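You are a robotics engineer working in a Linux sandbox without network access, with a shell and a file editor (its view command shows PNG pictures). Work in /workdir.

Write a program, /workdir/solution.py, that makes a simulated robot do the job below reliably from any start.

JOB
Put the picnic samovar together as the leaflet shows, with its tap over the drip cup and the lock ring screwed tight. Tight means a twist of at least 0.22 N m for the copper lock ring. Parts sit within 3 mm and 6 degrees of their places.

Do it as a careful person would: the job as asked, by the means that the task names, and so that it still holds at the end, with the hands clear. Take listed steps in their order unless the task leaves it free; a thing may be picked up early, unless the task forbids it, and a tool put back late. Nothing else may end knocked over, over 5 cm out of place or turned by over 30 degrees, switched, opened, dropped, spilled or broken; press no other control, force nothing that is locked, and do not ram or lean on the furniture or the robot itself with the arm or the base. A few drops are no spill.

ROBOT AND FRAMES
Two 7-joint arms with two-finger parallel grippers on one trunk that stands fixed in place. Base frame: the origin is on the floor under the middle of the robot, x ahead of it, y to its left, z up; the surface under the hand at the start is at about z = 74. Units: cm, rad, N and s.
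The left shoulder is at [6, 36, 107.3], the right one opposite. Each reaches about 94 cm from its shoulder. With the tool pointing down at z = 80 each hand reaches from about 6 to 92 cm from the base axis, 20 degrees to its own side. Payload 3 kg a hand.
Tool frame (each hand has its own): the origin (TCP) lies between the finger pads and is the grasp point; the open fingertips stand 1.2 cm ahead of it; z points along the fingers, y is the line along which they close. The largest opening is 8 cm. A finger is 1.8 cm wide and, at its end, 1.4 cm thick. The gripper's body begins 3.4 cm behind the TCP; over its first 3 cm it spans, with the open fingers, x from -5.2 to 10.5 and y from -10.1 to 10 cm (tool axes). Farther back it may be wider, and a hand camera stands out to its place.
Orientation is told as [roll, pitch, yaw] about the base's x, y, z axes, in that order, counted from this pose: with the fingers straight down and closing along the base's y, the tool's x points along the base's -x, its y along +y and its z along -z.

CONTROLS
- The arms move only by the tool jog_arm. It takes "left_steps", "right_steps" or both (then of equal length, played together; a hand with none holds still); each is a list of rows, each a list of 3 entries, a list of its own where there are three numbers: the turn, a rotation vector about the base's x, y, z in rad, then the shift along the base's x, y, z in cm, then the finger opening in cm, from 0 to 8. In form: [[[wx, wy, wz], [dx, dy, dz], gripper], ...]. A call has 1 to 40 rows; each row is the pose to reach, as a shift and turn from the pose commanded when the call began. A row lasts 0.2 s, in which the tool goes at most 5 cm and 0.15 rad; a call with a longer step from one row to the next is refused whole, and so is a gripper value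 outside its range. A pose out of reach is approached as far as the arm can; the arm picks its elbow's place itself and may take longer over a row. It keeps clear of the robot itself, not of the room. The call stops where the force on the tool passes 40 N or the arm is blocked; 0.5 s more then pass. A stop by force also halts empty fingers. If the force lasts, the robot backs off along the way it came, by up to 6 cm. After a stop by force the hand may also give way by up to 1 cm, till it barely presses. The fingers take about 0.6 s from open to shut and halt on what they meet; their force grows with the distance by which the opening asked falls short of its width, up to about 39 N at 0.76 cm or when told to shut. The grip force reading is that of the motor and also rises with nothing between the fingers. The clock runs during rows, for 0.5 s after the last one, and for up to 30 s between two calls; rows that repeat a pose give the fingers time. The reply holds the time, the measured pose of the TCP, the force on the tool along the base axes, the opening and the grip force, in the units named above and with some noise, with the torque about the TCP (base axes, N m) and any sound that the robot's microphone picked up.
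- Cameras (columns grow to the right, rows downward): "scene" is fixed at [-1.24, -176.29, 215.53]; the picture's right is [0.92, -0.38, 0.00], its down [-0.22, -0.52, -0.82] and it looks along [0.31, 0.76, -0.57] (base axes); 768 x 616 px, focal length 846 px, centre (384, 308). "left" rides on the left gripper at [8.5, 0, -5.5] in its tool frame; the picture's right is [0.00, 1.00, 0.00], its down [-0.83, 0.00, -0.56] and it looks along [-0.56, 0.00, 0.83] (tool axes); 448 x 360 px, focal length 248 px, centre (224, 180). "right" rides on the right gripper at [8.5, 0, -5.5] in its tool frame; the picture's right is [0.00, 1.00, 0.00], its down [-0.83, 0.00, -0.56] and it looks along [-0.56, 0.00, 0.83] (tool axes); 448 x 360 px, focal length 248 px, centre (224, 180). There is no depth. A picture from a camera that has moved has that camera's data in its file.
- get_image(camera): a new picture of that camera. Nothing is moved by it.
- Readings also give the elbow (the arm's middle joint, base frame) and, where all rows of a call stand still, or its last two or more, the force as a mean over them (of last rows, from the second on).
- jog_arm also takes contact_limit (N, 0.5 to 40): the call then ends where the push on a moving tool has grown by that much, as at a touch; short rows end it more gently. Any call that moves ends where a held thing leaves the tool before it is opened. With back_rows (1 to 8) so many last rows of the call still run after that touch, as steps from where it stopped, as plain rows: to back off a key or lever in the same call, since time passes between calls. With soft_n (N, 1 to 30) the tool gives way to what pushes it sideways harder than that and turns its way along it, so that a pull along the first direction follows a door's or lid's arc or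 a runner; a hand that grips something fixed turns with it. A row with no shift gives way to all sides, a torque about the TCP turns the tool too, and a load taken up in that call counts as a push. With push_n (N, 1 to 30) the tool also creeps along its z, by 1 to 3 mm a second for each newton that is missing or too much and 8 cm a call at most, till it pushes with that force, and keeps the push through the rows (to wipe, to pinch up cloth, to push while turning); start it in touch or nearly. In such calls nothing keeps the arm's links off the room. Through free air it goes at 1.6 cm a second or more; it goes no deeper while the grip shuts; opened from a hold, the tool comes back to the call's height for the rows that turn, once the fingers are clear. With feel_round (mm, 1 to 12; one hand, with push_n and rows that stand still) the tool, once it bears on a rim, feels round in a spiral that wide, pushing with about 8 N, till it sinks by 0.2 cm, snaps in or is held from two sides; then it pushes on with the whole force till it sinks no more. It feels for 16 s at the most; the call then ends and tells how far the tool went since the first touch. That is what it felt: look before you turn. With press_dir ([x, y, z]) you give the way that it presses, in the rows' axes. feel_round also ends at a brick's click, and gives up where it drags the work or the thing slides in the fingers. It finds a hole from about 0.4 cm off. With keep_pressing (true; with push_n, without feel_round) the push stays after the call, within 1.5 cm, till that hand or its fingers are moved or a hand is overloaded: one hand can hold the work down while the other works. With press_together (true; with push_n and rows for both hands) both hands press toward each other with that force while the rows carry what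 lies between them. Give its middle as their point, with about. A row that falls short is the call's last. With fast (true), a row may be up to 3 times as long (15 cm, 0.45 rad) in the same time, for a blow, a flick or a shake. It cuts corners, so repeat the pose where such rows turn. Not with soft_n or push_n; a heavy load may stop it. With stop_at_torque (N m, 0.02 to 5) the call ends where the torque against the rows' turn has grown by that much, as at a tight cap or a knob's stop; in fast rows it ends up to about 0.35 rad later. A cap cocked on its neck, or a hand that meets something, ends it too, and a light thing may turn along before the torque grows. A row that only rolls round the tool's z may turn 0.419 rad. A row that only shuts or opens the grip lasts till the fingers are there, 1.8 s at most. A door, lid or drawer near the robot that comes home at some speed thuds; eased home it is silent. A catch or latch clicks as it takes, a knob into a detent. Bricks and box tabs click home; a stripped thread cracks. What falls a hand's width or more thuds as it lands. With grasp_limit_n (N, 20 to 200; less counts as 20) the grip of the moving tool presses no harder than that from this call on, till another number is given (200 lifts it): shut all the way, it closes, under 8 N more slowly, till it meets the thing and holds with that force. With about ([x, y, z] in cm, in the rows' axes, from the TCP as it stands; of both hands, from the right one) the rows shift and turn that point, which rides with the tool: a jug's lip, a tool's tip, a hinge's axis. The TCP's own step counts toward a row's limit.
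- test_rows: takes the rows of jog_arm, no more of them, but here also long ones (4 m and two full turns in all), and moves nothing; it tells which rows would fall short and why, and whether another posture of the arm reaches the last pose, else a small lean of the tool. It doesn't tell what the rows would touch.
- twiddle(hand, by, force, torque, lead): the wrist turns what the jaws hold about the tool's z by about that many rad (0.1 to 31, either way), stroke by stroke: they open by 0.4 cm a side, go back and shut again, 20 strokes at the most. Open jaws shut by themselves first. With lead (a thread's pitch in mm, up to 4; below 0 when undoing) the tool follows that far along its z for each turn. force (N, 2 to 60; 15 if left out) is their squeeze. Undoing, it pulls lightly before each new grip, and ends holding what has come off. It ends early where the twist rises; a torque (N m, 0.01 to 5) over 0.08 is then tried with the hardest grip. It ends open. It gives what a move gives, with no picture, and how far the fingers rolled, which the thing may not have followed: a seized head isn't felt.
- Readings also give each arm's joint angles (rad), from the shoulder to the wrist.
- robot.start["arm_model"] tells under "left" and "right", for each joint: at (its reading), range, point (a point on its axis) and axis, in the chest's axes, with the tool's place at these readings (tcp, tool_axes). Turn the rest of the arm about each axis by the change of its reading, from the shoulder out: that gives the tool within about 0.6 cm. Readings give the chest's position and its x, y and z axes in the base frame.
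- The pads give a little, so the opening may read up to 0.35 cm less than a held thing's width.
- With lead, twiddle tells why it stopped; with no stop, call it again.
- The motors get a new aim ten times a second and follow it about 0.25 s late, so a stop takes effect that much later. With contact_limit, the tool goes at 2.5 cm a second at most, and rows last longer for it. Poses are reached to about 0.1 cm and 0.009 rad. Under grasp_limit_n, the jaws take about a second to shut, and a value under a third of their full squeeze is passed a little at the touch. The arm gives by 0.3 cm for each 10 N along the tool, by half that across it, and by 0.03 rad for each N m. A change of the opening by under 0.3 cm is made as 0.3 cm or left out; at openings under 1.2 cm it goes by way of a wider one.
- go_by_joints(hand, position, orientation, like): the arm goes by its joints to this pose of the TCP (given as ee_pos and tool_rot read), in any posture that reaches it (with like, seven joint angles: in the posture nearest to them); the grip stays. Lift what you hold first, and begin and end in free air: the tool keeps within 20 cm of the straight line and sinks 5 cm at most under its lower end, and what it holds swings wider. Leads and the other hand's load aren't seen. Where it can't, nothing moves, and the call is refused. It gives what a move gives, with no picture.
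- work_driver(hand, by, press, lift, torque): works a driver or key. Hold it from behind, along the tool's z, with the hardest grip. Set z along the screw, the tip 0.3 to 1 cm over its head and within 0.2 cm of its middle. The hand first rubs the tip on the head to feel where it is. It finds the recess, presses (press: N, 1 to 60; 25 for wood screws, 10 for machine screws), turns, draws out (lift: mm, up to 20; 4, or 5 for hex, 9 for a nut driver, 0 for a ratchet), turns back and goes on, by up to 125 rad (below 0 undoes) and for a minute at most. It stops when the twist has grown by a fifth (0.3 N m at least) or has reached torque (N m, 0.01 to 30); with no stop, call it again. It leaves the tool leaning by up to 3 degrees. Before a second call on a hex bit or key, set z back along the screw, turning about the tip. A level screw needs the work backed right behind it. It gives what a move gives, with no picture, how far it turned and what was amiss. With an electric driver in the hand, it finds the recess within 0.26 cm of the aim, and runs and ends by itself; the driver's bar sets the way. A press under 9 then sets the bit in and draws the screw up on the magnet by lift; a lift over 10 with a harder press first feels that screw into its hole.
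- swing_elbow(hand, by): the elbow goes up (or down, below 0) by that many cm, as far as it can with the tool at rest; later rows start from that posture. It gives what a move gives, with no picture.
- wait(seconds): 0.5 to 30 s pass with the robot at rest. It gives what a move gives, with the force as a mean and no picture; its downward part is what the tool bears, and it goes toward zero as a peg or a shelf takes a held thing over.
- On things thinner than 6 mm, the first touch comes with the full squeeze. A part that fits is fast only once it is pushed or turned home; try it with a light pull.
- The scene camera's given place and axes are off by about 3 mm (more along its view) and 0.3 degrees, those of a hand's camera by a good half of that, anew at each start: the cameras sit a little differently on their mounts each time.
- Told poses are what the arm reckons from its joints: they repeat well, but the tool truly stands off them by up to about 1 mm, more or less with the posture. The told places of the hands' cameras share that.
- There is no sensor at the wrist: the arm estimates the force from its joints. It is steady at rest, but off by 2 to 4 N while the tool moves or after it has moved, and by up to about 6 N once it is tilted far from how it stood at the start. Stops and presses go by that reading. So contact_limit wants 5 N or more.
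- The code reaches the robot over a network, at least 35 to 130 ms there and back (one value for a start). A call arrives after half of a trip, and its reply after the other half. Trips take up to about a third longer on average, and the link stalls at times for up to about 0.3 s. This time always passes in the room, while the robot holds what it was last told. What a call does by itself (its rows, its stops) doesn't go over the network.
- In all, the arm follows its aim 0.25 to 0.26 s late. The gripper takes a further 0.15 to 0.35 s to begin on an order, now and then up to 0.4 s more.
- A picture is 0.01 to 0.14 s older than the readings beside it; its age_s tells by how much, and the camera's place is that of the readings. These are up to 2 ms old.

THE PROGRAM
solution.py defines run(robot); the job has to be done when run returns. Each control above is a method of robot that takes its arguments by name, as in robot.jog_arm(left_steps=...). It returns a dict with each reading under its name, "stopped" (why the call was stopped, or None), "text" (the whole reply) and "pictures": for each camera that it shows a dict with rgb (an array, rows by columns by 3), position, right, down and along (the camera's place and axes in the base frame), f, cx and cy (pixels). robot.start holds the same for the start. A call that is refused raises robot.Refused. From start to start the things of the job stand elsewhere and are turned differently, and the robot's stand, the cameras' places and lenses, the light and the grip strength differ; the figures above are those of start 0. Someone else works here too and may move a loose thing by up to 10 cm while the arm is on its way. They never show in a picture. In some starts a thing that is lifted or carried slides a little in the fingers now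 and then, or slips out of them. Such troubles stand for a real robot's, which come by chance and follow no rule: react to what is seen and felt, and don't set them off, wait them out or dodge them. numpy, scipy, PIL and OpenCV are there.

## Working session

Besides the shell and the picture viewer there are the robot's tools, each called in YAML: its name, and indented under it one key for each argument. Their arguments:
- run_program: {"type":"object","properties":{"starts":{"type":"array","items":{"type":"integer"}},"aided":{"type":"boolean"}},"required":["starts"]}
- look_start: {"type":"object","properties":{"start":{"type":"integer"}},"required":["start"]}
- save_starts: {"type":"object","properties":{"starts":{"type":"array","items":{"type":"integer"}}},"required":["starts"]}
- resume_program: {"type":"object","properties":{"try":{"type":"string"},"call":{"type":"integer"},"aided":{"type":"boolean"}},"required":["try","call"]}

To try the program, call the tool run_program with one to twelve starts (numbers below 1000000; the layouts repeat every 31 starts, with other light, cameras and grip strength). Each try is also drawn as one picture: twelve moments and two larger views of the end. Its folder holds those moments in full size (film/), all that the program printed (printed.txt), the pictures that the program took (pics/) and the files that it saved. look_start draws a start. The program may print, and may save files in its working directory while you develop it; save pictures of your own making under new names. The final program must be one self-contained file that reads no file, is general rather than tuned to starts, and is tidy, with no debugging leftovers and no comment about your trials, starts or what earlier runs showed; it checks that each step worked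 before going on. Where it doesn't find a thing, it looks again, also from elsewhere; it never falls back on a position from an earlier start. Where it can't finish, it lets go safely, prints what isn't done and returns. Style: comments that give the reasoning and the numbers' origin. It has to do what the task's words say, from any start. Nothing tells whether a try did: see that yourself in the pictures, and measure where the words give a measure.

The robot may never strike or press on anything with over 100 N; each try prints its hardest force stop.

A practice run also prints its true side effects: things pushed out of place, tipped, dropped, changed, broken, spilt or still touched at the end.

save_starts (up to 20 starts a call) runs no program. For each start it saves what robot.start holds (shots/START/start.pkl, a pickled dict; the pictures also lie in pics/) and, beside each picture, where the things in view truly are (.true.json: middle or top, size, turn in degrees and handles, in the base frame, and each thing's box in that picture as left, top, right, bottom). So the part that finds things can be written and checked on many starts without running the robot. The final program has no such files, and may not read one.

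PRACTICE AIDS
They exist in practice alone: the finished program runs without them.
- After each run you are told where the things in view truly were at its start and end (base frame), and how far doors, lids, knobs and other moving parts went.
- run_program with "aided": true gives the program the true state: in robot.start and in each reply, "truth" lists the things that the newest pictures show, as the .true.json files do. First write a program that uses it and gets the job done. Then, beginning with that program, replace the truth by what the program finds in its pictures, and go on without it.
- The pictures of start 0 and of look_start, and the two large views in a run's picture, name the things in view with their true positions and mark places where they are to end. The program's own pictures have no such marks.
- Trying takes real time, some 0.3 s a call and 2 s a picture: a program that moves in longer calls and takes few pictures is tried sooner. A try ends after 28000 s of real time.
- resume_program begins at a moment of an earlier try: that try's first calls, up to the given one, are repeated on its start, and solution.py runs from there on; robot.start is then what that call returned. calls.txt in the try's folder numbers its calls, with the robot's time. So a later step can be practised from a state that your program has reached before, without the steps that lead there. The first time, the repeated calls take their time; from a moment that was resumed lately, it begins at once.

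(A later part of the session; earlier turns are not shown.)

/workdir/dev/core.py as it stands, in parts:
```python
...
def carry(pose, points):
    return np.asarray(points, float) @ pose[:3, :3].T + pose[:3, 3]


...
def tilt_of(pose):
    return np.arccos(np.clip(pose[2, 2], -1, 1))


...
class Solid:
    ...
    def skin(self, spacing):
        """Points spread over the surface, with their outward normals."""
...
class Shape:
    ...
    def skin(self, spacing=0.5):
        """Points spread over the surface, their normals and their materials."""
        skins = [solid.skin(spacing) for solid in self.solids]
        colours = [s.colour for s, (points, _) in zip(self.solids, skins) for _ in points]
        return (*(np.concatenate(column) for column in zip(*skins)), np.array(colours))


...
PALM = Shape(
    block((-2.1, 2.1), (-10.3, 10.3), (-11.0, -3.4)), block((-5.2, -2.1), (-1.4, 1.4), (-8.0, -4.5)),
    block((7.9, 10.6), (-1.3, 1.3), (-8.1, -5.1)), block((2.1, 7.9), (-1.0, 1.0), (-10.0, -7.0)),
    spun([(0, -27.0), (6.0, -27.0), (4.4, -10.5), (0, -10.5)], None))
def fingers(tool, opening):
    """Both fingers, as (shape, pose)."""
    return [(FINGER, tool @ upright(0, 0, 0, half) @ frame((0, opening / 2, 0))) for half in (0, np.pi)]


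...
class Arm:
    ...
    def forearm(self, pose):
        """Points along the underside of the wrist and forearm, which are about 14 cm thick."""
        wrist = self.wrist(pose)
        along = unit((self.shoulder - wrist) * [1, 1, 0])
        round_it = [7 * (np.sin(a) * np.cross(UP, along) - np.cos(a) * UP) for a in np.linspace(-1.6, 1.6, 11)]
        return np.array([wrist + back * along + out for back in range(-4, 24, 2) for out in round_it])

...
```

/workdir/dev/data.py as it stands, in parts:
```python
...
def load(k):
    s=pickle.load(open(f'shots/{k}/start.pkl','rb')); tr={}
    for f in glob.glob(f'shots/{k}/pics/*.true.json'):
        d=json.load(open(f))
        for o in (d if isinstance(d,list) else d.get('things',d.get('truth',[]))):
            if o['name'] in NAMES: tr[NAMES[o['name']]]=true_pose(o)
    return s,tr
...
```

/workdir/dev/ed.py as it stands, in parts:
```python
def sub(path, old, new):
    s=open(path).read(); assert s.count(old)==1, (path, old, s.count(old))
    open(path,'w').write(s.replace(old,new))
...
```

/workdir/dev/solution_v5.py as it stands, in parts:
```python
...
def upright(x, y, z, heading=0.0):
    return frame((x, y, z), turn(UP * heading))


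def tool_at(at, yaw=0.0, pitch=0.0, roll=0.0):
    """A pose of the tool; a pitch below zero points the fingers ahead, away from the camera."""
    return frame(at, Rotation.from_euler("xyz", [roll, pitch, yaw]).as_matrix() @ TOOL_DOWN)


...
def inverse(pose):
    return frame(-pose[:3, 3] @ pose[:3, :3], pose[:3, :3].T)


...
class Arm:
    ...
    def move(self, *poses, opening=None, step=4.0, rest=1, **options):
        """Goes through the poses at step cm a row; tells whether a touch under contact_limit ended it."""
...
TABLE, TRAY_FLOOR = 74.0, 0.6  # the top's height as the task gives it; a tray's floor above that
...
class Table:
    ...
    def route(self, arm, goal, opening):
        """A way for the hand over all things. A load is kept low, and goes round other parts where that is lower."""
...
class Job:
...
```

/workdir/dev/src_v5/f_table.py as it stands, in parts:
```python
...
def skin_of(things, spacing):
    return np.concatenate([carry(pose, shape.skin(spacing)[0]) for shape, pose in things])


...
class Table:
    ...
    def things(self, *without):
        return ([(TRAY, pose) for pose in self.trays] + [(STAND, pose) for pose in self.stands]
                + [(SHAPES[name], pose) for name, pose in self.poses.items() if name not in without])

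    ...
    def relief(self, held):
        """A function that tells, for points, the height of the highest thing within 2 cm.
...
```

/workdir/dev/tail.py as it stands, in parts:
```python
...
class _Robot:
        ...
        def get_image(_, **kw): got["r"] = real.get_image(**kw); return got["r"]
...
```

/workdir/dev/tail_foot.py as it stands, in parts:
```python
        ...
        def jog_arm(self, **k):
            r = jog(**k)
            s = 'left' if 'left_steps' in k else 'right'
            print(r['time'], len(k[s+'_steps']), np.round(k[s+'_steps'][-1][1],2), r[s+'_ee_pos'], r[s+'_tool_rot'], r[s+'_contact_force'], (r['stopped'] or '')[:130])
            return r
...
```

View /workdir/dev/a.png

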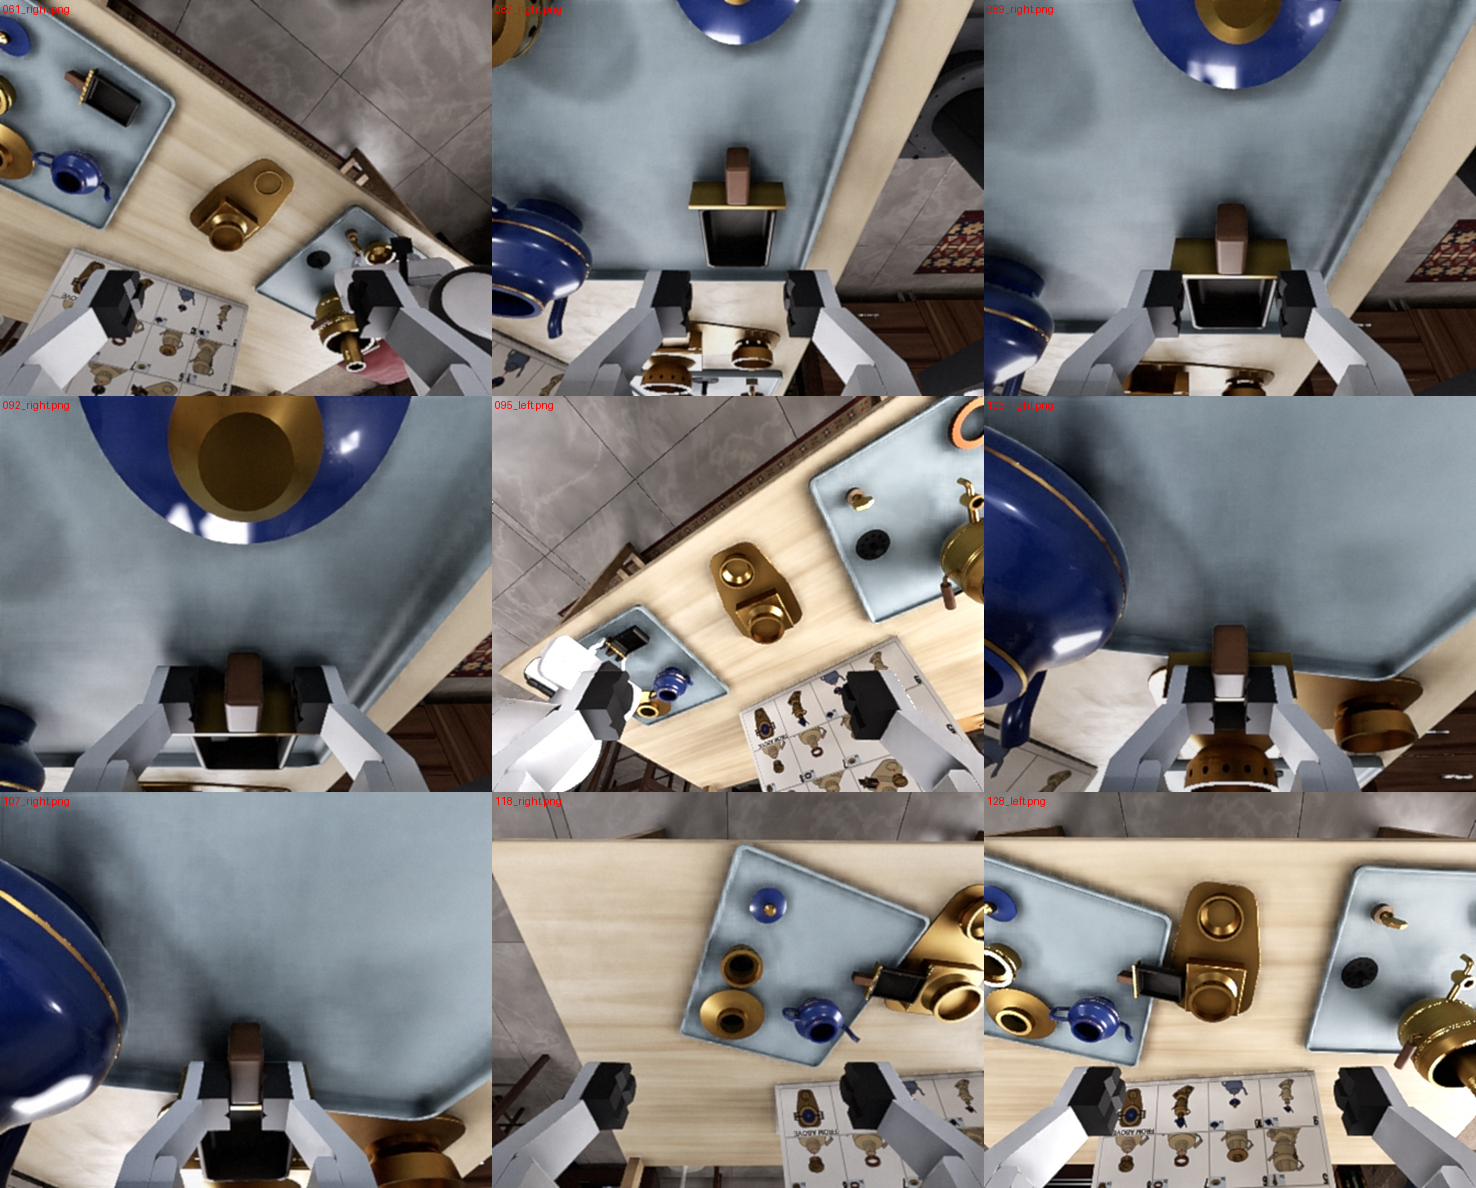

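```bash
cd /workdir && cat > solution.py <<'EOF'
def run(robot):
    s = robot.start
    print(s['time'], s['right_ee_pos'], s['right_tool_rot'], s['right_width'], s['right_contact_force'], s['text'][-200:].replace('\n', ' | '))
    for c in ('scene','right','left'):
        r = robot.get_image(camera=c)
    print([(o['name'].split()[-1], o['centre'], o['yaw'], o['tilt']) for o in r.get('truth') or []])
EOF
cp solution.py dev/peek.py; sed -n '/    def route/,/^    def [a-z_]*(self/p' src/f_table.py
```

```text
    def route(self, arm, goal, opening):
        """A way for the hand over all things. A load is kept low, and goes round other parts where that is lower."""
        line, relief = arm.line(arm.pose, goal), self.relief(arm.held)
        shares, slope = np.linspace(0, 1, len(line)), 1.5 if arm.held else 0.3
        across = unit(np.cross(UP, (goal - arm.pose)[:3, 3]))
        # Heights are known to 0.3 cm; the palm's and the forearm's own sizes less well.
        tips = carry(inverse(arm.pose), skin_of(arm.things()[1:] + fingers(arm.pose, opening), 1.0))
        palm, margin = PALM.skin(1.0)[0], 1.2 if arm.held else 2.5
        if arm.held == "tank" and tilt_of(arm.pose @ arm.grip) > 0.5:
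            margin += 3  # its 5.5 N swing it down between the pads, by some 0.3 rad on a lever of 10 cm

        def need(pose):
            groups = (carry(pose, tips), margin), (np.r_[carry(pose, palm), arm.forearm(pose)], 2.5)
            return pose[2, 3] + max((relief(points) - points[:, 2]).max() + gap for points, gap in groups)

        ways = []
        for bow in (0, 4, -4, 8, -8, 12, -12)[:7 if arm.held and len(line) > 12 else 1]:
            way = [shifted(pose, across * bow * np.sin(np.pi * share)) for pose, share in zip(line, shares)]
            for _ in range(2):  # drawing a pose within reach may bring it over other things
                needs = np.array([need(pose) for pose in way])
                needs[[0, -1]] = np.maximum(needs[[0, -1]], [arm.pose[2, 3], goal[2, 3]])
                heights = (needs - slope * len(way) * np.abs(shares[:, None] - shares)).max(1)
                way = [arm.within_reach(at_height(pose, z)) for pose, z in zip(way, heights)]
            ahead = np.array([pose[0, 3] for pose in way])
            # Near the top's edge a part that slips would end on the floor.
            risk = np.maximum(self.span()[0] + 8 - ahead, ahead + 10 - self.span()[1]).clip(0).mean() if arm.held else 0
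            ways.append((heights.mean() + 0.06 * abs(bow) + risk, way))
        return min(ways, key=lambda entry: entry[0])[1]

    def way_out(self, arm):
```

resume_program:
  try: "103_start221"
  call: 82
  aided: true

```text
start 221: the program ran to its end; ended at 158 s after 3 calls; force stops 0; side effects: picnic samovar ash is still touched; picture: runs/104_start221/film.png
truly, at the start (base frame, cm): samovar foot middle [69.7, -4.3, 77.0], turned -91.0 degrees; ash drawer middle [64.5, -28.5, 75.6], turned -92.0 degrees; samovar tank middle [76.7, 32.5, 82.5], turned -92.0 degrees; iron grate middle [72.1, 20.2, 76.0], turned -92.0 degrees; samovar ring lid middle [82.7, -39.6, 75.9], turned -92.0 degrees; tap key middle [63.1, 20.5, 77.2], turned -92.0 degrees; brass drip cup middle [62.9, 27.5, 75.9], turned -92.0 degrees; samovar crown middle [72.6, -41.3, 76.1], turned -92.0 degrees; blue china cover middle [64.1, -40.6, 76.1], turned -92.0 degrees; blue china pot middle [77.5, -27.2, 77.5], turned -92.0 degrees; copper lock ring middle [63.0, 36.0, 75.2], turned -92.0 degrees; samovar tank tray middle [73.5, 28.6, 74.9], turned -92.0 degrees; china teapot tray middle [74.3, -33.4, 74.7], turned -92.0 degrees
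truly, at the end (base frame, cm): samovar foot middle [69.9, -0.8, 77.0], turned -97.0 degrees; ash drawer middle [64.4, -28.5, 78.8], turned -91.0 degrees; samovar tank middle [76.7, 32.5, 82.5], turned -92.0 degrees; iron grate middle [72.1, 20.2, 76.0], turned -92.0 degrees; samovar ring lid middle [82.7, -39.6, 75.9], turned -92.0 degrees; tap key middle [63.1, 20.5, 77.2], turned -92.0 degrees; brass drip cup middle [63.3, -0.1, 75.7], turned -174.0 degrees; samovar crown middle [72.6, -41.3, 76.1], turned -92.0 degrees; blue china cover middle [64.1, -40.6, 76.1], turned -92.0 degrees; blue china pot middle [77.5, -27.2, 77.5], turned -92.0 degrees; copper lock ring middle [63.0, 36.0, 75.2], turned -92.0 degrees; china teapot tray middle [74.3, -33.4, 74.7], turned -92.0 degrees; samovar tank tray middle [73.5, 28.6, 74.9], turned -92.0 degrees
157.5 [64.26, -32.11, 79.22] [0.005, -0.203, 1.552] 1.2 [-0.4, 1.6, -2.1] 29.7, -30.31, 129.0] | right joints allow a turn about the tool's z of: [4.363, -2.618] | chest position: [0.01, -0.01, 107.3] | chest axes: [[1.0, 0.0, -0.0002], [0.0, 1.0, 0.0001], [0.0002, -0.0001, 1.0]]
[('foot', [69.9, -0.8, 77.0], -97.0, 0), ('drawer', [64.4, -28.5, 78.8], -91.0, 0), ('tank', [76.7, 32.5, 82.5], -92.0, 0), ('grate', [72.1, 20.2, 76.0], -92.0, 0), ('lid', [82.7, -39.6, 75.9], -92.0, 0), ('key', [63.1, 20.5, 77.2], -92.0, 0), ('cup', [63.3, -0.1, 75.7], -174.0, 0), ('crown', [72.6, -41.3, 76.1], -92.0, 0), ('cover', [64.1, -40.6, 76.1], -92.0, 0), ('pot', [77.5, -27.2, 77.5], -92.0, 0), ('ring', [63.0, 36.0, 75.2], -92.0, 0), ('tray', [74.3, -33.4, 74.7], -92.0, 0), ('tray', [73.5, 28.6, 74.9], -92.0, 0)]
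```

```bash
cd /workdir && cp dev/solution_v5.py solution.py
```

```text
(no output)
```

```bash
cd /workdir && cat > solution.py <<'EOF'
import numpy as np
def show(r):
    print(r['time'], r['right_ee_pos'], r['right_width'], r['right_contact_force'], r['stopped'], [(o['name'].split()[-1], o['centre'], o['yaw'], o['tilt']) for o in r.get('truth') or [] if o['name'].split()[-1] in ('drawer','pot') or 'teapot' in o['name']])
def run(robot):
    show(robot.get_image(camera='scene'))
    for k in range(10):
        show(robot.jog_arm(right_steps=[[[0,0,-0.01],[0.81,1.79,0.0],0]]))
EOF
```

```text
(no output)
```

resume_program:
  try: "103_start221"
  call: 82
  aided: true

```text
start 221: the program crashed; ended at 158 s after 1 calls; force stops 0; side effects: picnic samovar ash is still touched; picture: runs/105_start221/film.png
truly, at the start (base frame, cm): samovar foot middle [69.7, -4.3, 77.0], turned -91.0 degrees; ash drawer middle [64.5, -28.5, 75.6], turned -92.0 degrees; samovar tank middle [76.7, 32.5, 82.5], turned -92.0 degrees; iron grate middle [72.1, 20.2, 76.0], turned -92.0 degrees; samovar ring lid middle [82.7, -39.6, 75.9], turned -92.0 degrees; tap key middle [63.1, 20.5, 77.2], turned -92.0 degrees; brass drip cup middle [62.9, 27.5, 75.9], turned -92.0 degrees; samovar crown middle [72.6, -41.3, 76.1], turned -92.0 degrees; blue china cover middle [64.1, -40.6, 76.1], turned -92.0 degrees; blue china pot middle [77.5, -27.2, 77.5], turned -92.0 degrees; copper lock ring middle [63.0, 36.0, 75.2], turned -92.0 degrees; samovar tank tray middle [73.5, 28.6, 74.9], turned -92.0 degrees; china teapot tray middle [74.3, -33.4, 74.7], turned -92.0 degrees
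truly, at the end (base frame, cm): samovar foot middle [69.9, -0.8, 77.0], turned -97.0 degrees; ash drawer middle [64.3, -28.5, 78.8], turned -91.0 degrees; samovar tank middle [76.7, 32.5, 82.5], turned -92.0 degrees; iron grate middle [72.1, 20.2, 76.0], turned -92.0 degrees; samovar ring lid middle [82.7, -39.6, 75.9], turned -92.0 degrees; tap key middle [63.1, 20.5, 77.2], turned -92.0 degrees; brass drip cup middle [63.3, -0.1, 75.7], turned -174.0 degrees; samovar crown middle [72.6, -41.3, 76.1], turned -92.0 degrees; blue china cover middle [64.1, -40.6, 76.1], turned -92.0 degrees; blue china pot middle [77.5, -27.2, 77.5], turned -92.0 degrees; copper lock ring middle [63.0, 36.0, 75.2], turned -92.0 degrees; china teapot tray middle [74.3, -33.4, 74.7], turned -92.0 degrees; samovar tank tray middle [73.5, 28.6, 74.9], turned -92.0 degrees
Traceback (most recent call last):
  File "solution.py", line 5, in run
    show(robot.get_image(camera='scene'))
    ~~~~^^^^^^^^^^^^^^^^^^^^^^^^^^^^^^^^^
  File "solution.py", line 3, in show
    print(r['time'], r['right_ee_pos'], r['right_width'], r['right_contact_force'], r['stopped'], [(o['name'].split()[-1], o['centre'], o['yaw'], o['tilt']) for o in r.get('truth') or [] if o['name'].split()[-1] in ('drawer','pot') or 'teapot' in o['name']])
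          ~^^^^^^^^
KeyError: 'time'
```

```bash
cd /workdir && cat runs/105_start221/printed.txt; cp dev/peek.py solution.py
```

```text
Traceback (most recent call last):
  File "solution.py", line 5, in run
    show(robot.get_image(camera='scene'))
    ~~~~^^^^^^^^^^^^^^^^^^^^^^^^^^^^^^^^^
  File "solution.py", line 3, in show
    print(r['time'], r['right_ee_pos'], r['right_width'], r['right_contact_force'], r['stopped'], [(o['name'].split()[-1], o['centre'], o['yaw'], o['tilt']) for o in r.get('truth') or [] if o['name'].split()[-1] in ('drawer','pot') or 'teapot' in o['name']])
          ~^^^^^^^^
KeyError: 'time'
```

resume_program:
  try: "103_start221"
  call: 83
  aided: true

```text
start 221: the program ran to its end; ended at 161 s after 3 calls; force stops 0; side effects: picnic samovar ash is still touched; picture: runs/106_start221/film.png
truly, at the start (base frame, cm): samovar foot middle [69.7, -4.3, 77.0], turned -91.0 degrees; ash drawer middle [64.5, -28.5, 75.6], turned -92.0 degrees; samovar tank middle [76.7, 32.5, 82.5], turned -92.0 degrees; iron grate middle [72.1, 20.2, 76.0], turned -92.0 degrees; samovar ring lid middle [82.7, -39.6, 75.9], turned -92.0 degrees; tap key middle [63.1, 20.5, 77.2], turned -92.0 degrees; brass drip cup middle [62.9, 27.5, 75.9], turned -92.0 degrees; samovar crown middle [72.6, -41.3, 76.1], turned -92.0 degrees; blue china cover middle [64.1, -40.6, 76.1], turned -92.0 degrees; blue china pot middle [77.5, -27.2, 77.5], turned -92.0 degrees; copper lock ring middle [63.0, 36.0, 75.2], turned -92.0 degrees; samovar tank tray middle [73.5, 28.6, 74.9], turned -92.0 degrees; china teapot tray middle [74.3, -33.4, 74.7], turned -92.0 degrees
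truly, at the end (base frame, cm): samovar foot middle [69.9, -0.8, 77.0], turned -97.0 degrees; ash drawer middle [73.1, -11.1, 80.8], turned -98.0 degrees; samovar tank middle [76.7, 32.5, 82.5], turned -92.0 degrees; iron grate middle [72.1, 20.2, 76.0], turned -92.0 degrees; samovar ring lid middle [79.9, -32.7, 75.9], turned -109.0 degrees; tap key middle [63.1, 20.5, 77.2], turned -92.0 degrees; brass drip cup middle [63.3, -0.1, 75.7], turned -174.0 degrees; samovar crown middle [69.8, -31.3, 76.1], turned -109.0 degrees; blue china cover middle [61.9, -28.0, 76.1], turned -109.0 degrees; blue china pot middle [78.7, -19.3, 77.5], turned -109.0 degrees; copper lock ring middle [63.0, 36.0, 75.2], turned -92.0 degrees; china teapot tray middle [73.8, -24.2, 74.7], turned -109.0 degrees; samovar leaflet middle [106.3, -2.2, 87.3], turned -84.0 degrees; samovar tank tray middle [73.5, 28.6, 74.9], turned -92.0 degrees
160.2 [72.66, -14.31, 82.74] [0.002, -0.204, 1.44] 1.12 [0.6, 0.0, -0.5]  | right_elbow: [31.0, -23.81, 124.4] | right joints allow a turn about the tool's z of: [3.84, -2.793] | chest position: [-0.01, -0.0, 107.3] | chest axes: [[1.0, 0.0, 0.0], [0.0, 1.0, 0.0], [0.0, 0.0, 1.0]]
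[('foot', [69.9, -0.8, 77.0], -97.0, 0), ('drawer', [73.1, -11.1, 80.8], -98.0, 7), ('tank', [76.7, 32.5, 82.5], -92.0, 0), ('grate', [72.1, 20.2, 76.0], -92.0, 0), ('lid', [79.9, -32.7, 75.9], -109.0, 0), ('key', [63.1, 20.5, 77.2], -92.0, 0), ('cup', [63.3, -0.1, 75.7], -174.0, 0), ('crown', [69.8, -31.3, 76.1], -109.0, 0), ('cover', [61.9, -28.0, 76.1], -109.0, 0), ('pot', [78.7, -19.3, 77.5], -109.0, 0), ('ring', [63.0, 36.0, 75.2], -92.0, 0), ('tray', [73.8, -24.2, 74.7], -109.0, 0), ('leaflet', [106.3, -2.2, 87.3], -84.0, 0), ('tray', [73.5, 28.6, 74.9], -92.0, 0)]
```

```bash
cd /workdir && cp dev/solution_v5.py solution.py
```

```text
(no output)
```

```bash
cd /workdir && cat > solution.py <<'EOF'
import numpy as np
def show(r):
    print(r['time'], r['right_ee_pos'], r['right_width'], r['right_contact_force'], r['stopped'], [(o['centre'], o['yaw'], o['tilt']) for o in r.get('truth') or [] if o['name'].split()[-1] in ('drawer',) or 'teapot' in o['name']])
def run(robot):
    robot.get_image(camera='scene')
    show(robot.jog_arm(right_steps=[[[0,0,0],[0,0,3*k],0] for k in (1,2,3)]))
    for k in range(10):
        show(robot.jog_arm(right_steps=[[[0,0,-0.01],[0.84,1.78,0.0],0]]))
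EOF
```

```text
(no output)
```

resume_program:
  try: "103_start221"
  call: 82
  aided: true

```text
start 221: the program ran to its end; ended at 167 s after 12 calls; force stops 0; side effects: none; picture: runs/107_start221/film.png
truly, at the start (base frame, cm): samovar foot middle [69.7, -4.3, 77.0], turned -91.0 degrees; ash drawer middle [64.5, -28.5, 75.6], turned -92.0 degrees; samovar tank middle [76.7, 32.5, 82.5], turned -92.0 degrees; iron grate middle [72.1, 20.2, 76.0], turned -92.0 degrees; samovar ring lid middle [82.7, -39.6, 75.9], turned -92.0 degrees; tap key middle [63.1, 20.5, 77.2], turned -92.0 degrees; brass drip cup middle [62.9, 27.5, 75.9], turned -92.0 degrees; samovar crown middle [72.6, -41.3, 76.1], turned -92.0 degrees; blue china cover middle [64.1, -40.6, 76.1], turned -92.0 degrees; blue china pot middle [77.5, -27.2, 77.5], turned -92.0 degrees; copper lock ring middle [63.0, 36.0, 75.2], turned -92.0 degrees; samovar tank tray middle [73.5, 28.6, 74.9], turned -92.0 degrees; china teapot tray middle [74.3, -33.4, 74.7], turned -92.0 degrees
truly, at the end (base frame, cm): samovar foot middle [69.9, -0.8, 77.0], turned -97.0 degrees; ash drawer middle [64.3, -30.4, 75.6], turned -91.0 degrees; samovar tank middle [76.7, 32.5, 82.5], turned -92.0 degrees; iron grate middle [72.1, 20.2, 76.0], turned -92.0 degrees; samovar ring lid middle [82.7, -39.6, 75.9], turned -92.0 degrees; tap key middle [63.1, 20.5, 77.2], turned -92.0 degrees; brass drip cup middle [63.3, -0.1, 75.7], turned -174.0 degrees; samovar crown middle [72.6, -41.3, 76.1], turned -92.0 degrees; blue china cover middle [64.1, -40.6, 76.1], turned -92.0 degrees; blue china pot middle [77.5, -27.2, 77.5], turned -92.0 degrees; copper lock ring middle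 [63.0, 36.0, 75.2], turned -92.0 degrees; china teapot tray middle [74.3, -33.4, 74.7], turned -92.0 degrees; samovar leaflet middle [106.3, -2.2, 87.3], turned -84.0 degrees; samovar tank tray middle [73.5, 28.6, 74.9], turned -92.0 degrees
158.8 [64.31, -32.06, 88.19] 0.0 [-0.3, 1.7, -0.2] stopped in row 3 (right hand): the held thing left the tool; the commanded pose is now the measured one [([64.3, -30.4, 75.6], -91.0, 0), ([74.3, -33.4, 74.7], -92.0, 0)]
159.6 [65.11, -30.31, 88.17] 0.0 [1.0, 0.1, -0.9] None [([64.3, -30.4, 75.6], -91.0, 0), ([74.3, -33.4, 74.7], -92.0, 0)]
160.4 [65.98, -28.51, 88.17] 0.0 [1.4, -0.3, -0.5] None [([64.3, -30.4, 75.6], -91.0, 0), ([74.3, -33.4, 74.7], -92.0, 0)]
161.3 [66.76, -26.72, 88.18] 0.0 [-0.5, 0.7, -0.4] None [([64.3, -30.4, 75.6], -91.0, 0), ([74.3, -33.4, 74.7], -92.0, 0)]
162.1 [67.67, -25.0, 88.12] 0.0 [-0.4, -0.7, 1.5] None [([64.3, -30.4, 75.6], -91.0, 0), ([74.3, -33.4, 74.7], -92.0, 0)]
162.9 [68.48, -23.16, 88.17] 0.0 [0.3, -1.1, 1.2] None [([64.3, -30.4, 75.6], -91.0, 0), ([74.3, -33.4, 74.7], -92.0, 0)]
163.7 [69.36, -21.46, 88.15] 0.0 [-1.5, 0.0, 0.5] None [([64.3, -30.4, 75.6], -91.0, 0), ([74.3, -33.4, 74.7], -92.0, 0)]
164.5 [70.17, -19.68, 88.18] 0.0 [-3.2, -0.6, 0.8] None [([64.3, -30.4, 75.6], -91.0, 0), ([74.3, -33.4, 74.7], -92.0, 0)]
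165.4 [71.0, -17.78, 88.19] 0.0 [-0.2, 1.5, 2.0] None [([64.3, -30.4, 75.6], -91.0, 0), ([74.3, -33.4, 74.7], -92.0, 0)]
166.2 [71.83, -16.06, 88.11] 0.0 [-2.3, 0.5, 1.1] None [([64.3, -30.4, 75.6], -91.0, 0), ([74.3, -33.4, 74.7], -92.0, 0)]
167.0 [72.69, -14.23, 88.18] 0.0 [0.4, -0.2, 3.2] None [([64.3, -30.4, 75.6], -91.0, 0), ([74.3, -33.4, 74.7], -92.0, 0)]
```

```bash
cd /workdir && cp dev/solution_v5.py solution.py
```

```text
(no output)
```

```bash
cd /workdir && cat > dev/tail_221.py <<'EOF'


def run(robot):
    def show(r):
        print(r['time'], r['right_ee_pos'], r['right_width'], r['right_contact_force'], r['stopped'], 'heard' in r['text'], [(o['centre'], o['yaw'], o['tilt']) for o in r.get('truth') or [] if o['name'].split()[-1] in ('drawer','pot','cover') or 'teapot' in o['name']])
        return r
    job = Job(robot); t = job.table; arm = job.arms[1]
    h = np.radians(-2)
    t.trays = [upright(74.3,-33.4,TABLE,h), upright(73.5,28.6,TABLE,h)]
    for n,(x,y) in dict(pot=(77.5,-27.45),lid=(82.7,-39.6),crown=(72.6,-41.3),cover=(64.1,-40.6)).items():
        t.poses[n] = upright(x,y,TABLE+0.6,h)
    t.poses['foot'] = upright(74.1,-1.3,TABLE,np.radians(-7))
    arm.held, arm.opening = 'drawer', 0
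    arm.grip = inverse(arm.pose) @ upright(64.3,-30.4,77.83,np.radians(-1))
    goal = tool_at((72.66,-14.31,79.3), 1.44, -0.204)
    way = t.route(arm, goal, 1.2)
    print(np.round([p[:3,3] for p in way],1).tolist())
    robot.get_image(camera='scene')
    class R:
        def jog_arm(self, right_steps):
            print(len(right_steps))
            return show(robot.jog_arm(right_steps=right_steps[:K]))
    arm.robot = R()
    with contextlib.suppress(Mishap):
        arm.move(*way[1:], step=3.0, rest=0)
    for c in ('scene','right','left'): robot.get_image(camera=c)
EOF
(cat dev/solution_v5.py dev/tail_221.py; echo "K = 3") > solution.py
```

```text
(no output)
```

resume_program:
  try: "103_start221"
  call: 82
  aided: true

```text
start 221: the program ran to its end; ended at 160 s after 5 calls; force stops 0; side effects: none; picture: runs/108_start221/film.png
truly, at the start (base frame, cm): samovar foot middle [69.7, -4.3, 77.0], turned -91.0 degrees; ash drawer middle [64.5, -28.5, 75.6], turned -92.0 degrees; samovar tank middle [76.7, 32.5, 82.5], turned -92.0 degrees; iron grate middle [72.1, 20.2, 76.0], turned -92.0 degrees; samovar ring lid middle [82.7, -39.6, 75.9], turned -92.0 degrees; tap key middle [63.1, 20.5, 77.2], turned -92.0 degrees; brass drip cup middle [62.9, 27.5, 75.9], turned -92.0 degrees; samovar crown middle [72.6, -41.3, 76.1], turned -92.0 degrees; blue china cover middle [64.1, -40.6, 76.1], turned -92.0 degrees; blue china pot middle [77.5, -27.2, 77.5], turned -92.0 degrees; copper lock ring middle [63.0, 36.0, 75.2], turned -92.0 degrees; samovar tank tray middle [73.5, 28.6, 74.9], turned -92.0 degrees; china teapot tray middle [74.3, -33.4, 74.7], turned -92.0 degrees
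truly, at the end (base frame, cm): samovar foot middle [69.9, -0.8, 77.0], turned -97.0 degrees; ash drawer middle [64.8, -29.0, 75.6], turned -92.0 degrees; samovar tank middle [76.7, 32.5, 82.5], turned -92.0 degrees; iron grate middle [72.1, 20.2, 76.0], turned -92.0 degrees; samovar ring lid middle [82.7, -39.6, 75.9], turned -92.0 degrees; tap key middle [63.1, 20.5, 77.2], turned -92.0 degrees; brass drip cup middle [63.3, -0.1, 75.7], turned -174.0 degrees; samovar crown middle [72.6, -41.3, 76.1], turned -92.0 degrees; blue china cover middle [64.1, -40.6, 76.1], turned -92.0 degrees; blue china pot middle [77.5, -27.2, 77.5], turned -92.0 degrees; copper lock ring middle [63.0, 36.0, 75.2], turned -92.0 degrees; china teapot tray middle [74.3, -33.4, 74.7], turned -92.0 degrees; samovar tank tray middle [73.5, 28.6, 74.9], turned -92.0 degrees
[[64.3, -32.1, 83.6], [64.7, -31.2, 83.6], [65.1, -30.3, 83.6], [65.5, -29.4, 83.6], [65.9, -28.6, 83.6], [66.4, -27.7, 83.6], [66.8, -26.8, 83.6], [67.2, -25.9, 83.6], [67.6, -25.0, 83.6], [68.0, -24.1, 83.6], [68.5, -23.2, 83.6], [68.9, -22.3, 83.6], [69.3, -21.4, 83.6], [69.7, -20.5, 83.6], [70.1, -19.6, 83.6], [70.6, -18.8, 83.6], [71.0, -17.9, 83.6], [71.4, -17.0, 83.6], [71.8, -16.1, 83.6], [72.2, -15.2, 83.6], [72.7, -14.3, 83.6]]
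8
159.2 [66.49, -27.54, 83.66] 0.0 [-2.0, 1.1, -1.1] stopped in row 3 (right hand): the held thing left the tool; the commanded pose is now the measured one False [([64.8, -29.0, 75.6], -92.0, 0), ([64.1, -40.6, 76.1], -92.0, 0), ([77.5, -27.2, 77.5], -92.0, 0), ([74.3, -33.4, 74.7], -92.0, 0)]
```

```bash
cd /workdir && (cat dev/solution_v5.py dev/tail_221.py; echo "K = 6") > solution.py
```

```text
(no output)
```

resume_program:
  try: "103_start221"
  call: 82
  aided: true

```text
start 221: the program ran to its end; ended at 160 s after 5 calls; force stops 0; side effects: none; picture: runs/109_start221/film.png
truly, at the start (base frame, cm): samovar foot middle [69.7, -4.3, 77.0], turned -91.0 degrees; ash drawer middle [64.5, -28.5, 75.6], turned -92.0 degrees; samovar tank middle [76.7, 32.5, 82.5], turned -92.0 degrees; iron grate middle [72.1, 20.2, 76.0], turned -92.0 degrees; samovar ring lid middle [82.7, -39.6, 75.9], turned -92.0 degrees; tap key middle [63.1, 20.5, 77.2], turned -92.0 degrees; brass drip cup middle [62.9, 27.5, 75.9], turned -92.0 degrees; samovar crown middle [72.6, -41.3, 76.1], turned -92.0 degrees; blue china cover middle [64.1, -40.6, 76.1], turned -92.0 degrees; blue china pot middle [77.5, -27.2, 77.5], turned -92.0 degrees; copper lock ring middle [63.0, 36.0, 75.2], turned -92.0 degrees; samovar tank tray middle [73.5, 28.6, 74.9], turned -92.0 degrees; china teapot tray middle [74.3, -33.4, 74.7], turned -92.0 degrees
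truly, at the end (base frame, cm): samovar foot middle [69.9, -0.8, 77.0], turned -97.0 degrees; ash drawer middle [65.0, -29.3, 75.6], turned -91.0 degrees; samovar tank middle [76.7, 32.5, 82.5], turned -92.0 degrees; iron grate middle [72.1, 20.2, 76.0], turned -92.0 degrees; samovar ring lid middle [82.7, -39.6, 75.9], turned -92.0 degrees; tap key middle [63.1, 20.5, 77.2], turned -92.0 degrees; brass drip cup middle [63.3, -0.1, 75.7], turned -174.0 degrees; samovar crown middle [72.6, -41.3, 76.1], turned -92.0 degrees; blue china cover middle [64.1, -40.6, 76.1], turned -92.0 degrees; blue china pot middle [77.5, -27.2, 77.5], turned -92.0 degrees; copper lock ring middle [63.0, 36.0, 75.2], turned -92.0 degrees; china teapot tray middle [74.3, -33.4, 74.7], turned -92.0 degrees; samovar tank tray middle [73.5, 28.6, 74.9], turned -92.0 degrees
[[64.3, -32.1, 83.6], [64.7, -31.2, 83.6], [65.1, -30.3, 83.6], [65.5, -29.4, 83.6], [65.9, -28.6, 83.6], [66.4, -27.7, 83.6], [66.8, -26.8, 83.6], [67.2, -25.9, 83.6], [67.6, -25.0, 83.6], [68.0, -24.1, 83.6], [68.5, -23.2, 83.6], [68.9, -22.3, 83.6], [69.3, -21.4, 83.6], [69.7, -20.5, 83.6], [70.1, -19.6, 83.6], [70.6, -18.8, 83.6], [71.0, -17.9, 83.6], [71.4, -17.0, 83.6], [71.8, -16.1, 83.6], [72.2, -15.2, 83.6], [72.7, -14.3, 83.6]]
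8
159.2 [66.91, -26.53, 83.59] 0.0 [-2.4, 0.5, -1.0] stopped in row 4 (right hand): the held thing left the tool; the commanded pose is now the measured one False [([65.0, -29.3, 75.6], -91.0, 0), ([64.1, -40.6, 76.1], -92.0, 0), ([77.5, -27.2, 77.5], -92.0, 0), ([74.3, -33.4, 74.7], -92.0, 0)]
```

```bash
cd /workdir && cp dev/solution_v5.py solution.py
```

```text
(no output)
```

```bash
cd /workdir && python3 - <<'EOF'
import sys; sys.path.insert(0,'dev')
from ed import *
sub(F,'''        # Heights are known to 0.3 cm; the palm's and the forearm's own sizes less well.
        tips = carry(inverse(arm.pose), skin_of(arm.things()[1:] + fingers(arm.pose, opening), 1.0))
        palm, margin = PALM.skin(1.0)[0], 1.2 if arm.held else 2.5
        if arm.held == "tank" and tilt_of(arm.pose @ arm.grip) > 0.5:
            margin += 3  # its 5.5 N swing it down between the pads, by some 0.3 rad on a lever of 10 cm

        def need(pose):
            groups = (carry(pose, tips), margin), (np.r_[carry(pose, palm), arm.forearm(pose)], 2.5)
            return pose[2, 3] + max((relief(points) - points[:, 2]).max() + gap for points, gap in groups)
''','''        tips = carry(inverse(arm.pose), skin_of(arm.things()[1:] + fingers(arm.pose, opening), 1.0))
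        palm = PALM.skin(1.0)[0]
        # Heights are known to 0.3 cm; the palm's and the forearm's own sizes less well. A load may slide 1.3 cm down
        # the pads and tip by 0.2 rad, and still be held; a lying tank's 5.5 N swing it farther.
        swing = 0.3 if arm.held == "tank" and tilt_of(arm.pose @ arm.grip) > 0.5 else 0.2

        def need(pose):
            front = carry(pose, tips)
            margin = 1.6 + swing * np.linalg.norm(front[:, :2] - pose[:2, 3], axis=1) if arm.held else 2.5
            groups = (front, margin), (np.r_[carry(pose, palm), arm.forearm(pose)], 2.5)
            return pose[2, 3] + max((relief(points) - points[:, 2] + gap).max() for points, gap in groups)
''')
EOF
sh dev/build.sh final && cp solution.py dev/solution_v6.py; awk 'length>120' solution.py | wc -l; sed -n '/    def relief/,/    def route/p' src/f_table.py; cat dev/carries.py | head -60; sed -n 1,80p dev/mock.py
```

```text
0
    def relief(self, held):
        """A function that tells, for points, the height of the highest thing within 2 cm.

        Sight from afar is good to 1 cm, and the arm cuts corners by as much. A part that is missing
        may be anywhere, and all but the tank are under 7 cm high."""
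        origin, cell = np.array([0, -100]), 0.5
        heights = np.full((260, 400), TABLE + 7 * bool(set(PARTS) - {*self.poses, held}), np.float32)

        def cells(points):
            return tuple(np.clip((points[:, :2] - origin) / cell, 0, np.array(heights.shape) - 1).astype(int).T)

        for thing in self.obstacles(held):
            points = skin_of([thing], 0.5)
            np.maximum.at(heights, cells(points), points[:, 2])
        heights = cv2.dilate(heights, cv2.getStructuringElement(cv2.MORPH_ELLIPSE, (9, 9)))
        return lambda points: heights[cells(points)]

    def seat(self, name):
        """Where a part belongs. The tank may sit a little askew on the foot; what it bears goes by the two's mean."""
        part, heading = PARTS[name], heading_of(self.poses["foot"])
        if part.on != "foot":
            heading += wrap(heading_of(self.poses["tank"]) - heading) / 2
        return upright(*carry(self.poses[part.on], part.seat), heading)

    def off_seat(self, name):
        """A part's pose against its seat, less those turns that change nothing."""
        off, alike = inverse(self.seat(name)) @ self.poses[name], PARTS[name].alike
        spin = heading_of(off) if SHAPES[name].round else alike[np.abs(wrap(heading_of(off) - alike)).argmin()]
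        return off @ upright(0, 0, 0, -spin)

    def in_seat(self, name):
        """The task allows 0.3 cm and 6 degrees; a part that has gone into its seat has less than half that play."""
        off = self.off_seat(name)
        return np.linalg.norm(off[:3, 3]) < 0.35 and tilt_of(off) < 0.07

    def on_foot(self, name):
        """Whether another part lies on the foot or in it, within the error of sight."""
        points = skin_of([(SHAPES[name], self.poses[name])], 0.5)
        return name != "foot" and clearance(points, [(SHAPES["foot"], self.poses["foot"])]) < 0.3

    def reopen(self, name):
        """Counts a part's step as open again. It is taken to be in its seat till a close look tells otherwise."""
        if name in self.seated:
            self.seated.remove(name)
            self.poses[name] = upright(*self.seat(name)[:3, 3], heading_of(self.poses[name]))

    def samovar(self):
        """The parts put together so far as one shape, in the foot's frame."""
        back = inverse(self.poses["foot"])
        return Shape.joined([(SHAPES[name], back @ self.poses[name]) for name in self.seated])

    def set(self, name, pose):
        """Notes a part's pose. In the samovar all parts shift with it, and those that it bears turn with it."""
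        if name in self.seated:
            old = self.poses[name]
            for other in self.seated:
                self.poses[other] = (pose @ inverse(old) @ self.poses[other] if bears(name, other)
                                     else shifted(self.poses[other], pose[:3, 3] - old[:3, 3]))
        self.poses[name] = pose

    # ------------------------------------------------------------ ways and grasps

    def route(self, arm, goal, opening):
"records every pick and the carry after it on the mock"
import sys; sys.path.insert(0,'dev')
from mock import *
REC=[]
_r=core.Table.route
def route(self,arm,goal,opening):
    way=_r(self,arm,goal,opening)
    if arm.held:
        REC.append(dict(k=K,name=arm.held,side=arm.side,sign=arm.sign,poses=dict(self.poses),seated=list(self.seated),trays=self.trays,stands=self.stands,way=way,grip=arm.grip,width=arm.width,source=arm.source,shoulder=arm.shoulder))
    return way
core.Table.route=route
for K in eval(sys.argv[1]): play(K,{},K)
pickle.dump(REC,open(sys.argv[2],'wb'))
"""Kinematic stand-in with true-pose vision: finds coding errors and planning dead ends."""
from data import *
import core, traceback
NAME={id(s):n for n,s in SHAPES.items()}
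class World:
    class Refused(Exception): pass
    def __init__(s,k,drops,seed=0):
        st,tr=load(k); s2,tr2=load(k+31); tr={**tr2,**tr}; s.start=st; s.true=tr; s.rng=np.random.default_rng(seed)
        s.tool={h:tool_of(st,h) for h in('left','right')}; s.w={h:8.0 for h in s.tool}; s.hold={}; s.drops=dict(drops); s.n=0; s.went=0; s.wound=False; s.rolled=0; s.pic=st['pictures']['left']
    def reply(s,**k):
        r=dict(stopped=None,text='',**k) if 'text' not in k and 'stopped' not in k else {**dict(stopped=None,text=''),**k}
        for h,T in s.tool.items():
            r[h+'_ee_pos']=T[:3,3]; r[h+'_tool_rot']=Rotation.from_matrix(T[:3,:3]@TOOL_DOWN).as_euler('xyz'); r[h+'_width']=s.w[h]; r[h+'_joint angles']=[0]*7; r[h+'_torque']=[0,0,0.1+0.5*(s.wound and h in s.hold)]
        return r
    def test_rows(s,**k): return dict(text='every row is in reach')
    def get_image(s,camera): return dict(pictures={camera:s.pic})
    def twiddle(s,hand,**k):
        s.true['ring']=at_height(s.true['ring'],s.true['tank'][2,3]+13.3); s.tool[hand]=at_height(s.tool[hand],s.true['ring'][2,3]+1.35); return s.reply(text='rose to the torque')
    def jog_arm(s,**k):
        s.n+=1; h='left' if 'left_steps' in k else 'right'; T0=s.tool[h]; prev=np.zeros(6)
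        for w,d,g in k[h+'_steps']:
            if np.linalg.norm(np.subtract(d,prev[3:]))>5 or np.linalg.norm(turn_vector(turn(w)@turn(prev[:3]).T))>(0.45 if k.get('fast') else 0.15): raise s.Refused('long step')
            step=np.linalg.norm(np.subtract(d,prev[3:])); dr=np.linalg.norm(turn_vector(turn(w)@turn(prev[:3]).T)); prev=np.r_[w,d]
            s.tool[h]=frame(T0[:3,3]+d,turn(w)@T0[:3,:3])
            if 'grasp_limit_n' in k and g==0: s.hold[h]=None; s.w[h]=5.5
            elif h in s.hold and s.hold[h] is None:
                s.rolled+=dr; s.true['ring']=at_height(s.true['ring'],s.true['tank'][2,3]+13.9-0.6*min(s.rolled/18.85,1)); s.wound=s.rolled>18.85
                if g>6: del s.hold[h]; s.w[h]=g
                if s.wound and 'stop_at_torque' in k: return s.reply(stopped='torque')
            elif h in s.hold:
                n,G=s.hold[h]; new=s.tool[h]@G
                if n=='foot':
                    for o in s.job.table.seated:
                        if o!='foot': s.true[o]=new@inverse(s.true['foot'])@s.true[o]
                s.true[n]=new; s.went+=step
                if g>s.w[h]+0.2:
                    del s.hold[h]; s.w[h]=g; s.settle(n)
                elif n in s.drops and s.went>10:
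                    tilt=s.drops.pop(n); del s.hold[h]; s.w[h]=0; s.fall(n,tilt); return s.reply(stopped='the held thing left the tool')
            elif g<s.w[h]-1e-6 and (g==0 or abs(g-5.3)<1e-6):
                if g==0:
                    n,p=s.lastplan; s.hold[h]=(n,inverse(s.tool[h])@s.true[n]); s.w[h]=p.width; s.went=0
                else: s.w[h]=5.6
            elif not (abs(g-5.3)<1e-6): s.w[h]=g
        return s.reply()
    def settle(s,n):
        T=s.job.table; p=s.true[n]
        if n!='foot' and PARTS[n].on in T.seated and np.linalg.norm(T.seat(n)[:3,3]-p[:3,3])<1: s.true[n]=upright(*T.seat(n)[:3,3],heading_of(p)); return
        if tilt_of(p)<0.6: s.true[n]=T.grounded(n,upright(*p[:3,3],heading_of(p)))
        else: s.true[n]=rest(T,n,p)
        print('   set down',n,'tilt',round(tilt_of(p),2),'->',round(tilt_of(s.true[n]),2))
    def fall(s,n,tilt):
        T=s.job.table
        for _ in range(500):
            p=shifted(frame(s.true[n][:3,3],turn(UP*s.rng.uniform(0,7))@turn([tilt,0,0])@turn(UP*s.rng.uniform(0,7))),np.r_[s.rng.normal(size=2)*6,0])
            p=rest(T,n,p); pts=skin_of([(SHAPES[n],p)],0.5)
            if clearance(pts,[t for t in T.things(n) if t[0] is not TRAY])>0.3 and len(set(T.on_tray(pts,-0.2))|set(T.on_tray(pts,0.8)))==1 and 58<pts[:,0].min() and pts[:,0].max()<90: break
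        s.true[n]=p; print('   DROP',n,p[:3,3],'tilt',round(tilt_of(p),2))
def rest(T,n,p):
    "rolls downhill to a stable pose on a plane"
    pts=SHAPES[n].skin(0.4)[0]; c=pts.mean(0); R=p[:3,:3]; rng=np.random.default_rng(1)
    def h(R): return -((pts-c)@R[2]).min()
    for st in np.repeat([0.3 if n=='key' else 0.05,0.05,0.02,0.005],300):
        Q=turn(np.r_[rng.normal(size=2)*st,0])@R
        if h(Q)<h(R): R=Q
    q=frame(carry(p,c)-R@c,R)
    if tilt_of(q)<0.05: q=upright(*q[:3,3],heading_of(q))
    return T.grounded(n,q)
def play(k,drops={},seed=0,verbose=True):
    W=World(k,drops,seed)
    class V:
        def __init__(s,*a): pass
    core.View=V; core.mount_error=lambda v:np.zeros(3)
    def name_of(shape): return 'key' if shape is KEY_IN_STAND else NAME.get(id(shape),'foot')
    def fit(views,shape,expected,spread,others=(),about=None):
        if shape is TRAY: return Sighting(expected,0.6,1,500)
        t=W.true[name_of(shape)]
        return Sighting(t,0.7,1,200) if apart(shape,t,expected)<1.5 else Sighting(expected,0.2,1,200)
    cnt=[0]
    def search(view,shape,rests,level,others):
```

```bash
cd /workdir && cat > dev/route221.py <<'EOF'
import runpy, numpy as np
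for v in ('v5','v6'):
    g=runpy.run_path(f'dev/solution_{v}.py'); globals().update({k:x for k,x in g.items() if not k.startswith('__')})
    import pickle,glob
    class R: start=pickle.load(open(sorted(glob.glob('shots/*/start.pkl'))[0],'rb'))
    job=Job(R); t=job.table; arm=job.arms[1]; h=np.radians(-2)
    t.trays = [upright(74.3,-33.4,TABLE,h), upright(73.5,28.6,TABLE,h)]
    for n,(x,y) in dict(pot=(77.5,-27.45),lid=(82.7,-39.6),crown=(72.6,-41.3),cover=(64.1,-40.6),tank=(79.5,32.4),grate=(72.1,20.2),key=(63.1,20.5),ring=(63,36),cup=(63.3,-0.1)).items():
        t.poses[n] = upright(x,y,TABLE+0.6,h)
    t.poses['foot'] = upright(74.1,-1.3,TABLE,np.radians(-7))
    arm.pose=tool_at((64.26,-32.11,77.5),1.552,-0.203); arm.width=1.2
    arm.held='drawer'; arm.grip = inverse(arm.pose) @ upright(64.3,-30.4,76.1,np.radians(-1))
    way=t.route(arm,tool_at((72.66,-14.31,79.3), 1.44, -0.204),1.2)
    print(v,'tip y, underside z:',[(round(float(q[1]),1),round(float(q[2]),1)) for q in (carry(p@arm.grip,np.array([0,6.55,0])) for p in way)])
EOF
python3 dev/route221.py; sed -n 80,140p dev/mock.py | tail -25 | cut -c1-220
```

```text
v5 tip y, underside z: [(-23.9, 77.8), (-23.0, 78.0), (-22.1, 78.2), (-21.2, 78.3), (-20.3, 78.7), (-19.4, 78.7), (-18.5, 78.7), (-17.6, 78.7), (-16.7, 78.7), (-15.9, 78.7), (-15.0, 78.7), (-14.1, 78.7), (-13.2, 78.7), (-12.3, 78.7), (-11.4, 78.7), (-10.5, 78.6), (-9.7, 78.6), (-8.8, 78.6), (-7.9, 78.6), (-7.0, 79.6), (-6.1, 81.2)]
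v6 tip y, underside z: [(-23.9, 77.9), (-23.0, 78.0), (-22.1, 78.7), (-21.2, 78.7), (-20.3, 78.7), (-19.4, 78.7), (-18.5, 78.7), (-17.6, 78.7), (-16.7, 78.7), (-15.9, 78.7), (-15.0, 78.7), (-14.1, 78.7), (-13.2, 78.7), (-12.3, 78.7), (-11.4, 78.7), (-10.5, 78.6), (-9.7, 78.6), (-8.8, 78.6), (-7.9, 80.2), (-7.0, 81.7), (-6.1, 83.3)]
        if shape is TRAY: cnt[0]+=1; return 0.6,W.true['trayL' if cnt[0]%2 else 'trayR']
        t=W.true[name_of(shape)]; return (0.7,t) if tilt_of(t)<0.1 else (0.1,t)
    core.fit=fit; core.search=search; core.righted=lambda view,shape,seen,*a:seen
    core.stray_places=lambda views,shape,level,others:[carry(W.true[name_of(shape)],shape.middle)]*bool(views)
    core.tumbled=lambda views,shape,place,level,others:[W.true[name_of(shape)]]
    g=core.Job.__dict__.get('_grasp',core.Job.grasp); core.Job._grasp=g
    def grasp(self,name,plan,*a):
        W.lastplan=(name,plan)
        if self.table.toppled(name): print('   grasp toppled',name,plan.arm.side,f'cost {plan.cost:.0f} w {plan.width}',plan.arm.angles(self.table.poses[name]@plan.grasp),'->',plan.arm.angles(plan.goal@plan.grasp),f'end 
        return g(self,name,plan,*a)
    core.Job.grasp=grasp
    wo=core.Table.__dict__.get('_wo',core.Table.way_out); core.Table._wo=wo
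    def way_out(self,arm):
        r=wo(self,arm)
        if r.any(): print('   slide',arm.held,r)
        return r
    core.Table.way_out=way_out
    core.Job.tighten=lambda self: setattr(self,'tight',True)
    W.job=core.Job(W); t0=time.time()
    try: W.job.run(); res='done'
    except Mishap as e: res=f'NOT DONE {e}'
    except Exception: res=traceback.format_exc()[-330:]
    print(k,drops,res,W.n,'calls',round(time.time()-t0),'s',flush=True)
if __name__=='__main__':
    for k in eval(sys.argv[1]): play(k,eval(sys.argv[2]) if len(sys.argv)>2 else {},k)
```

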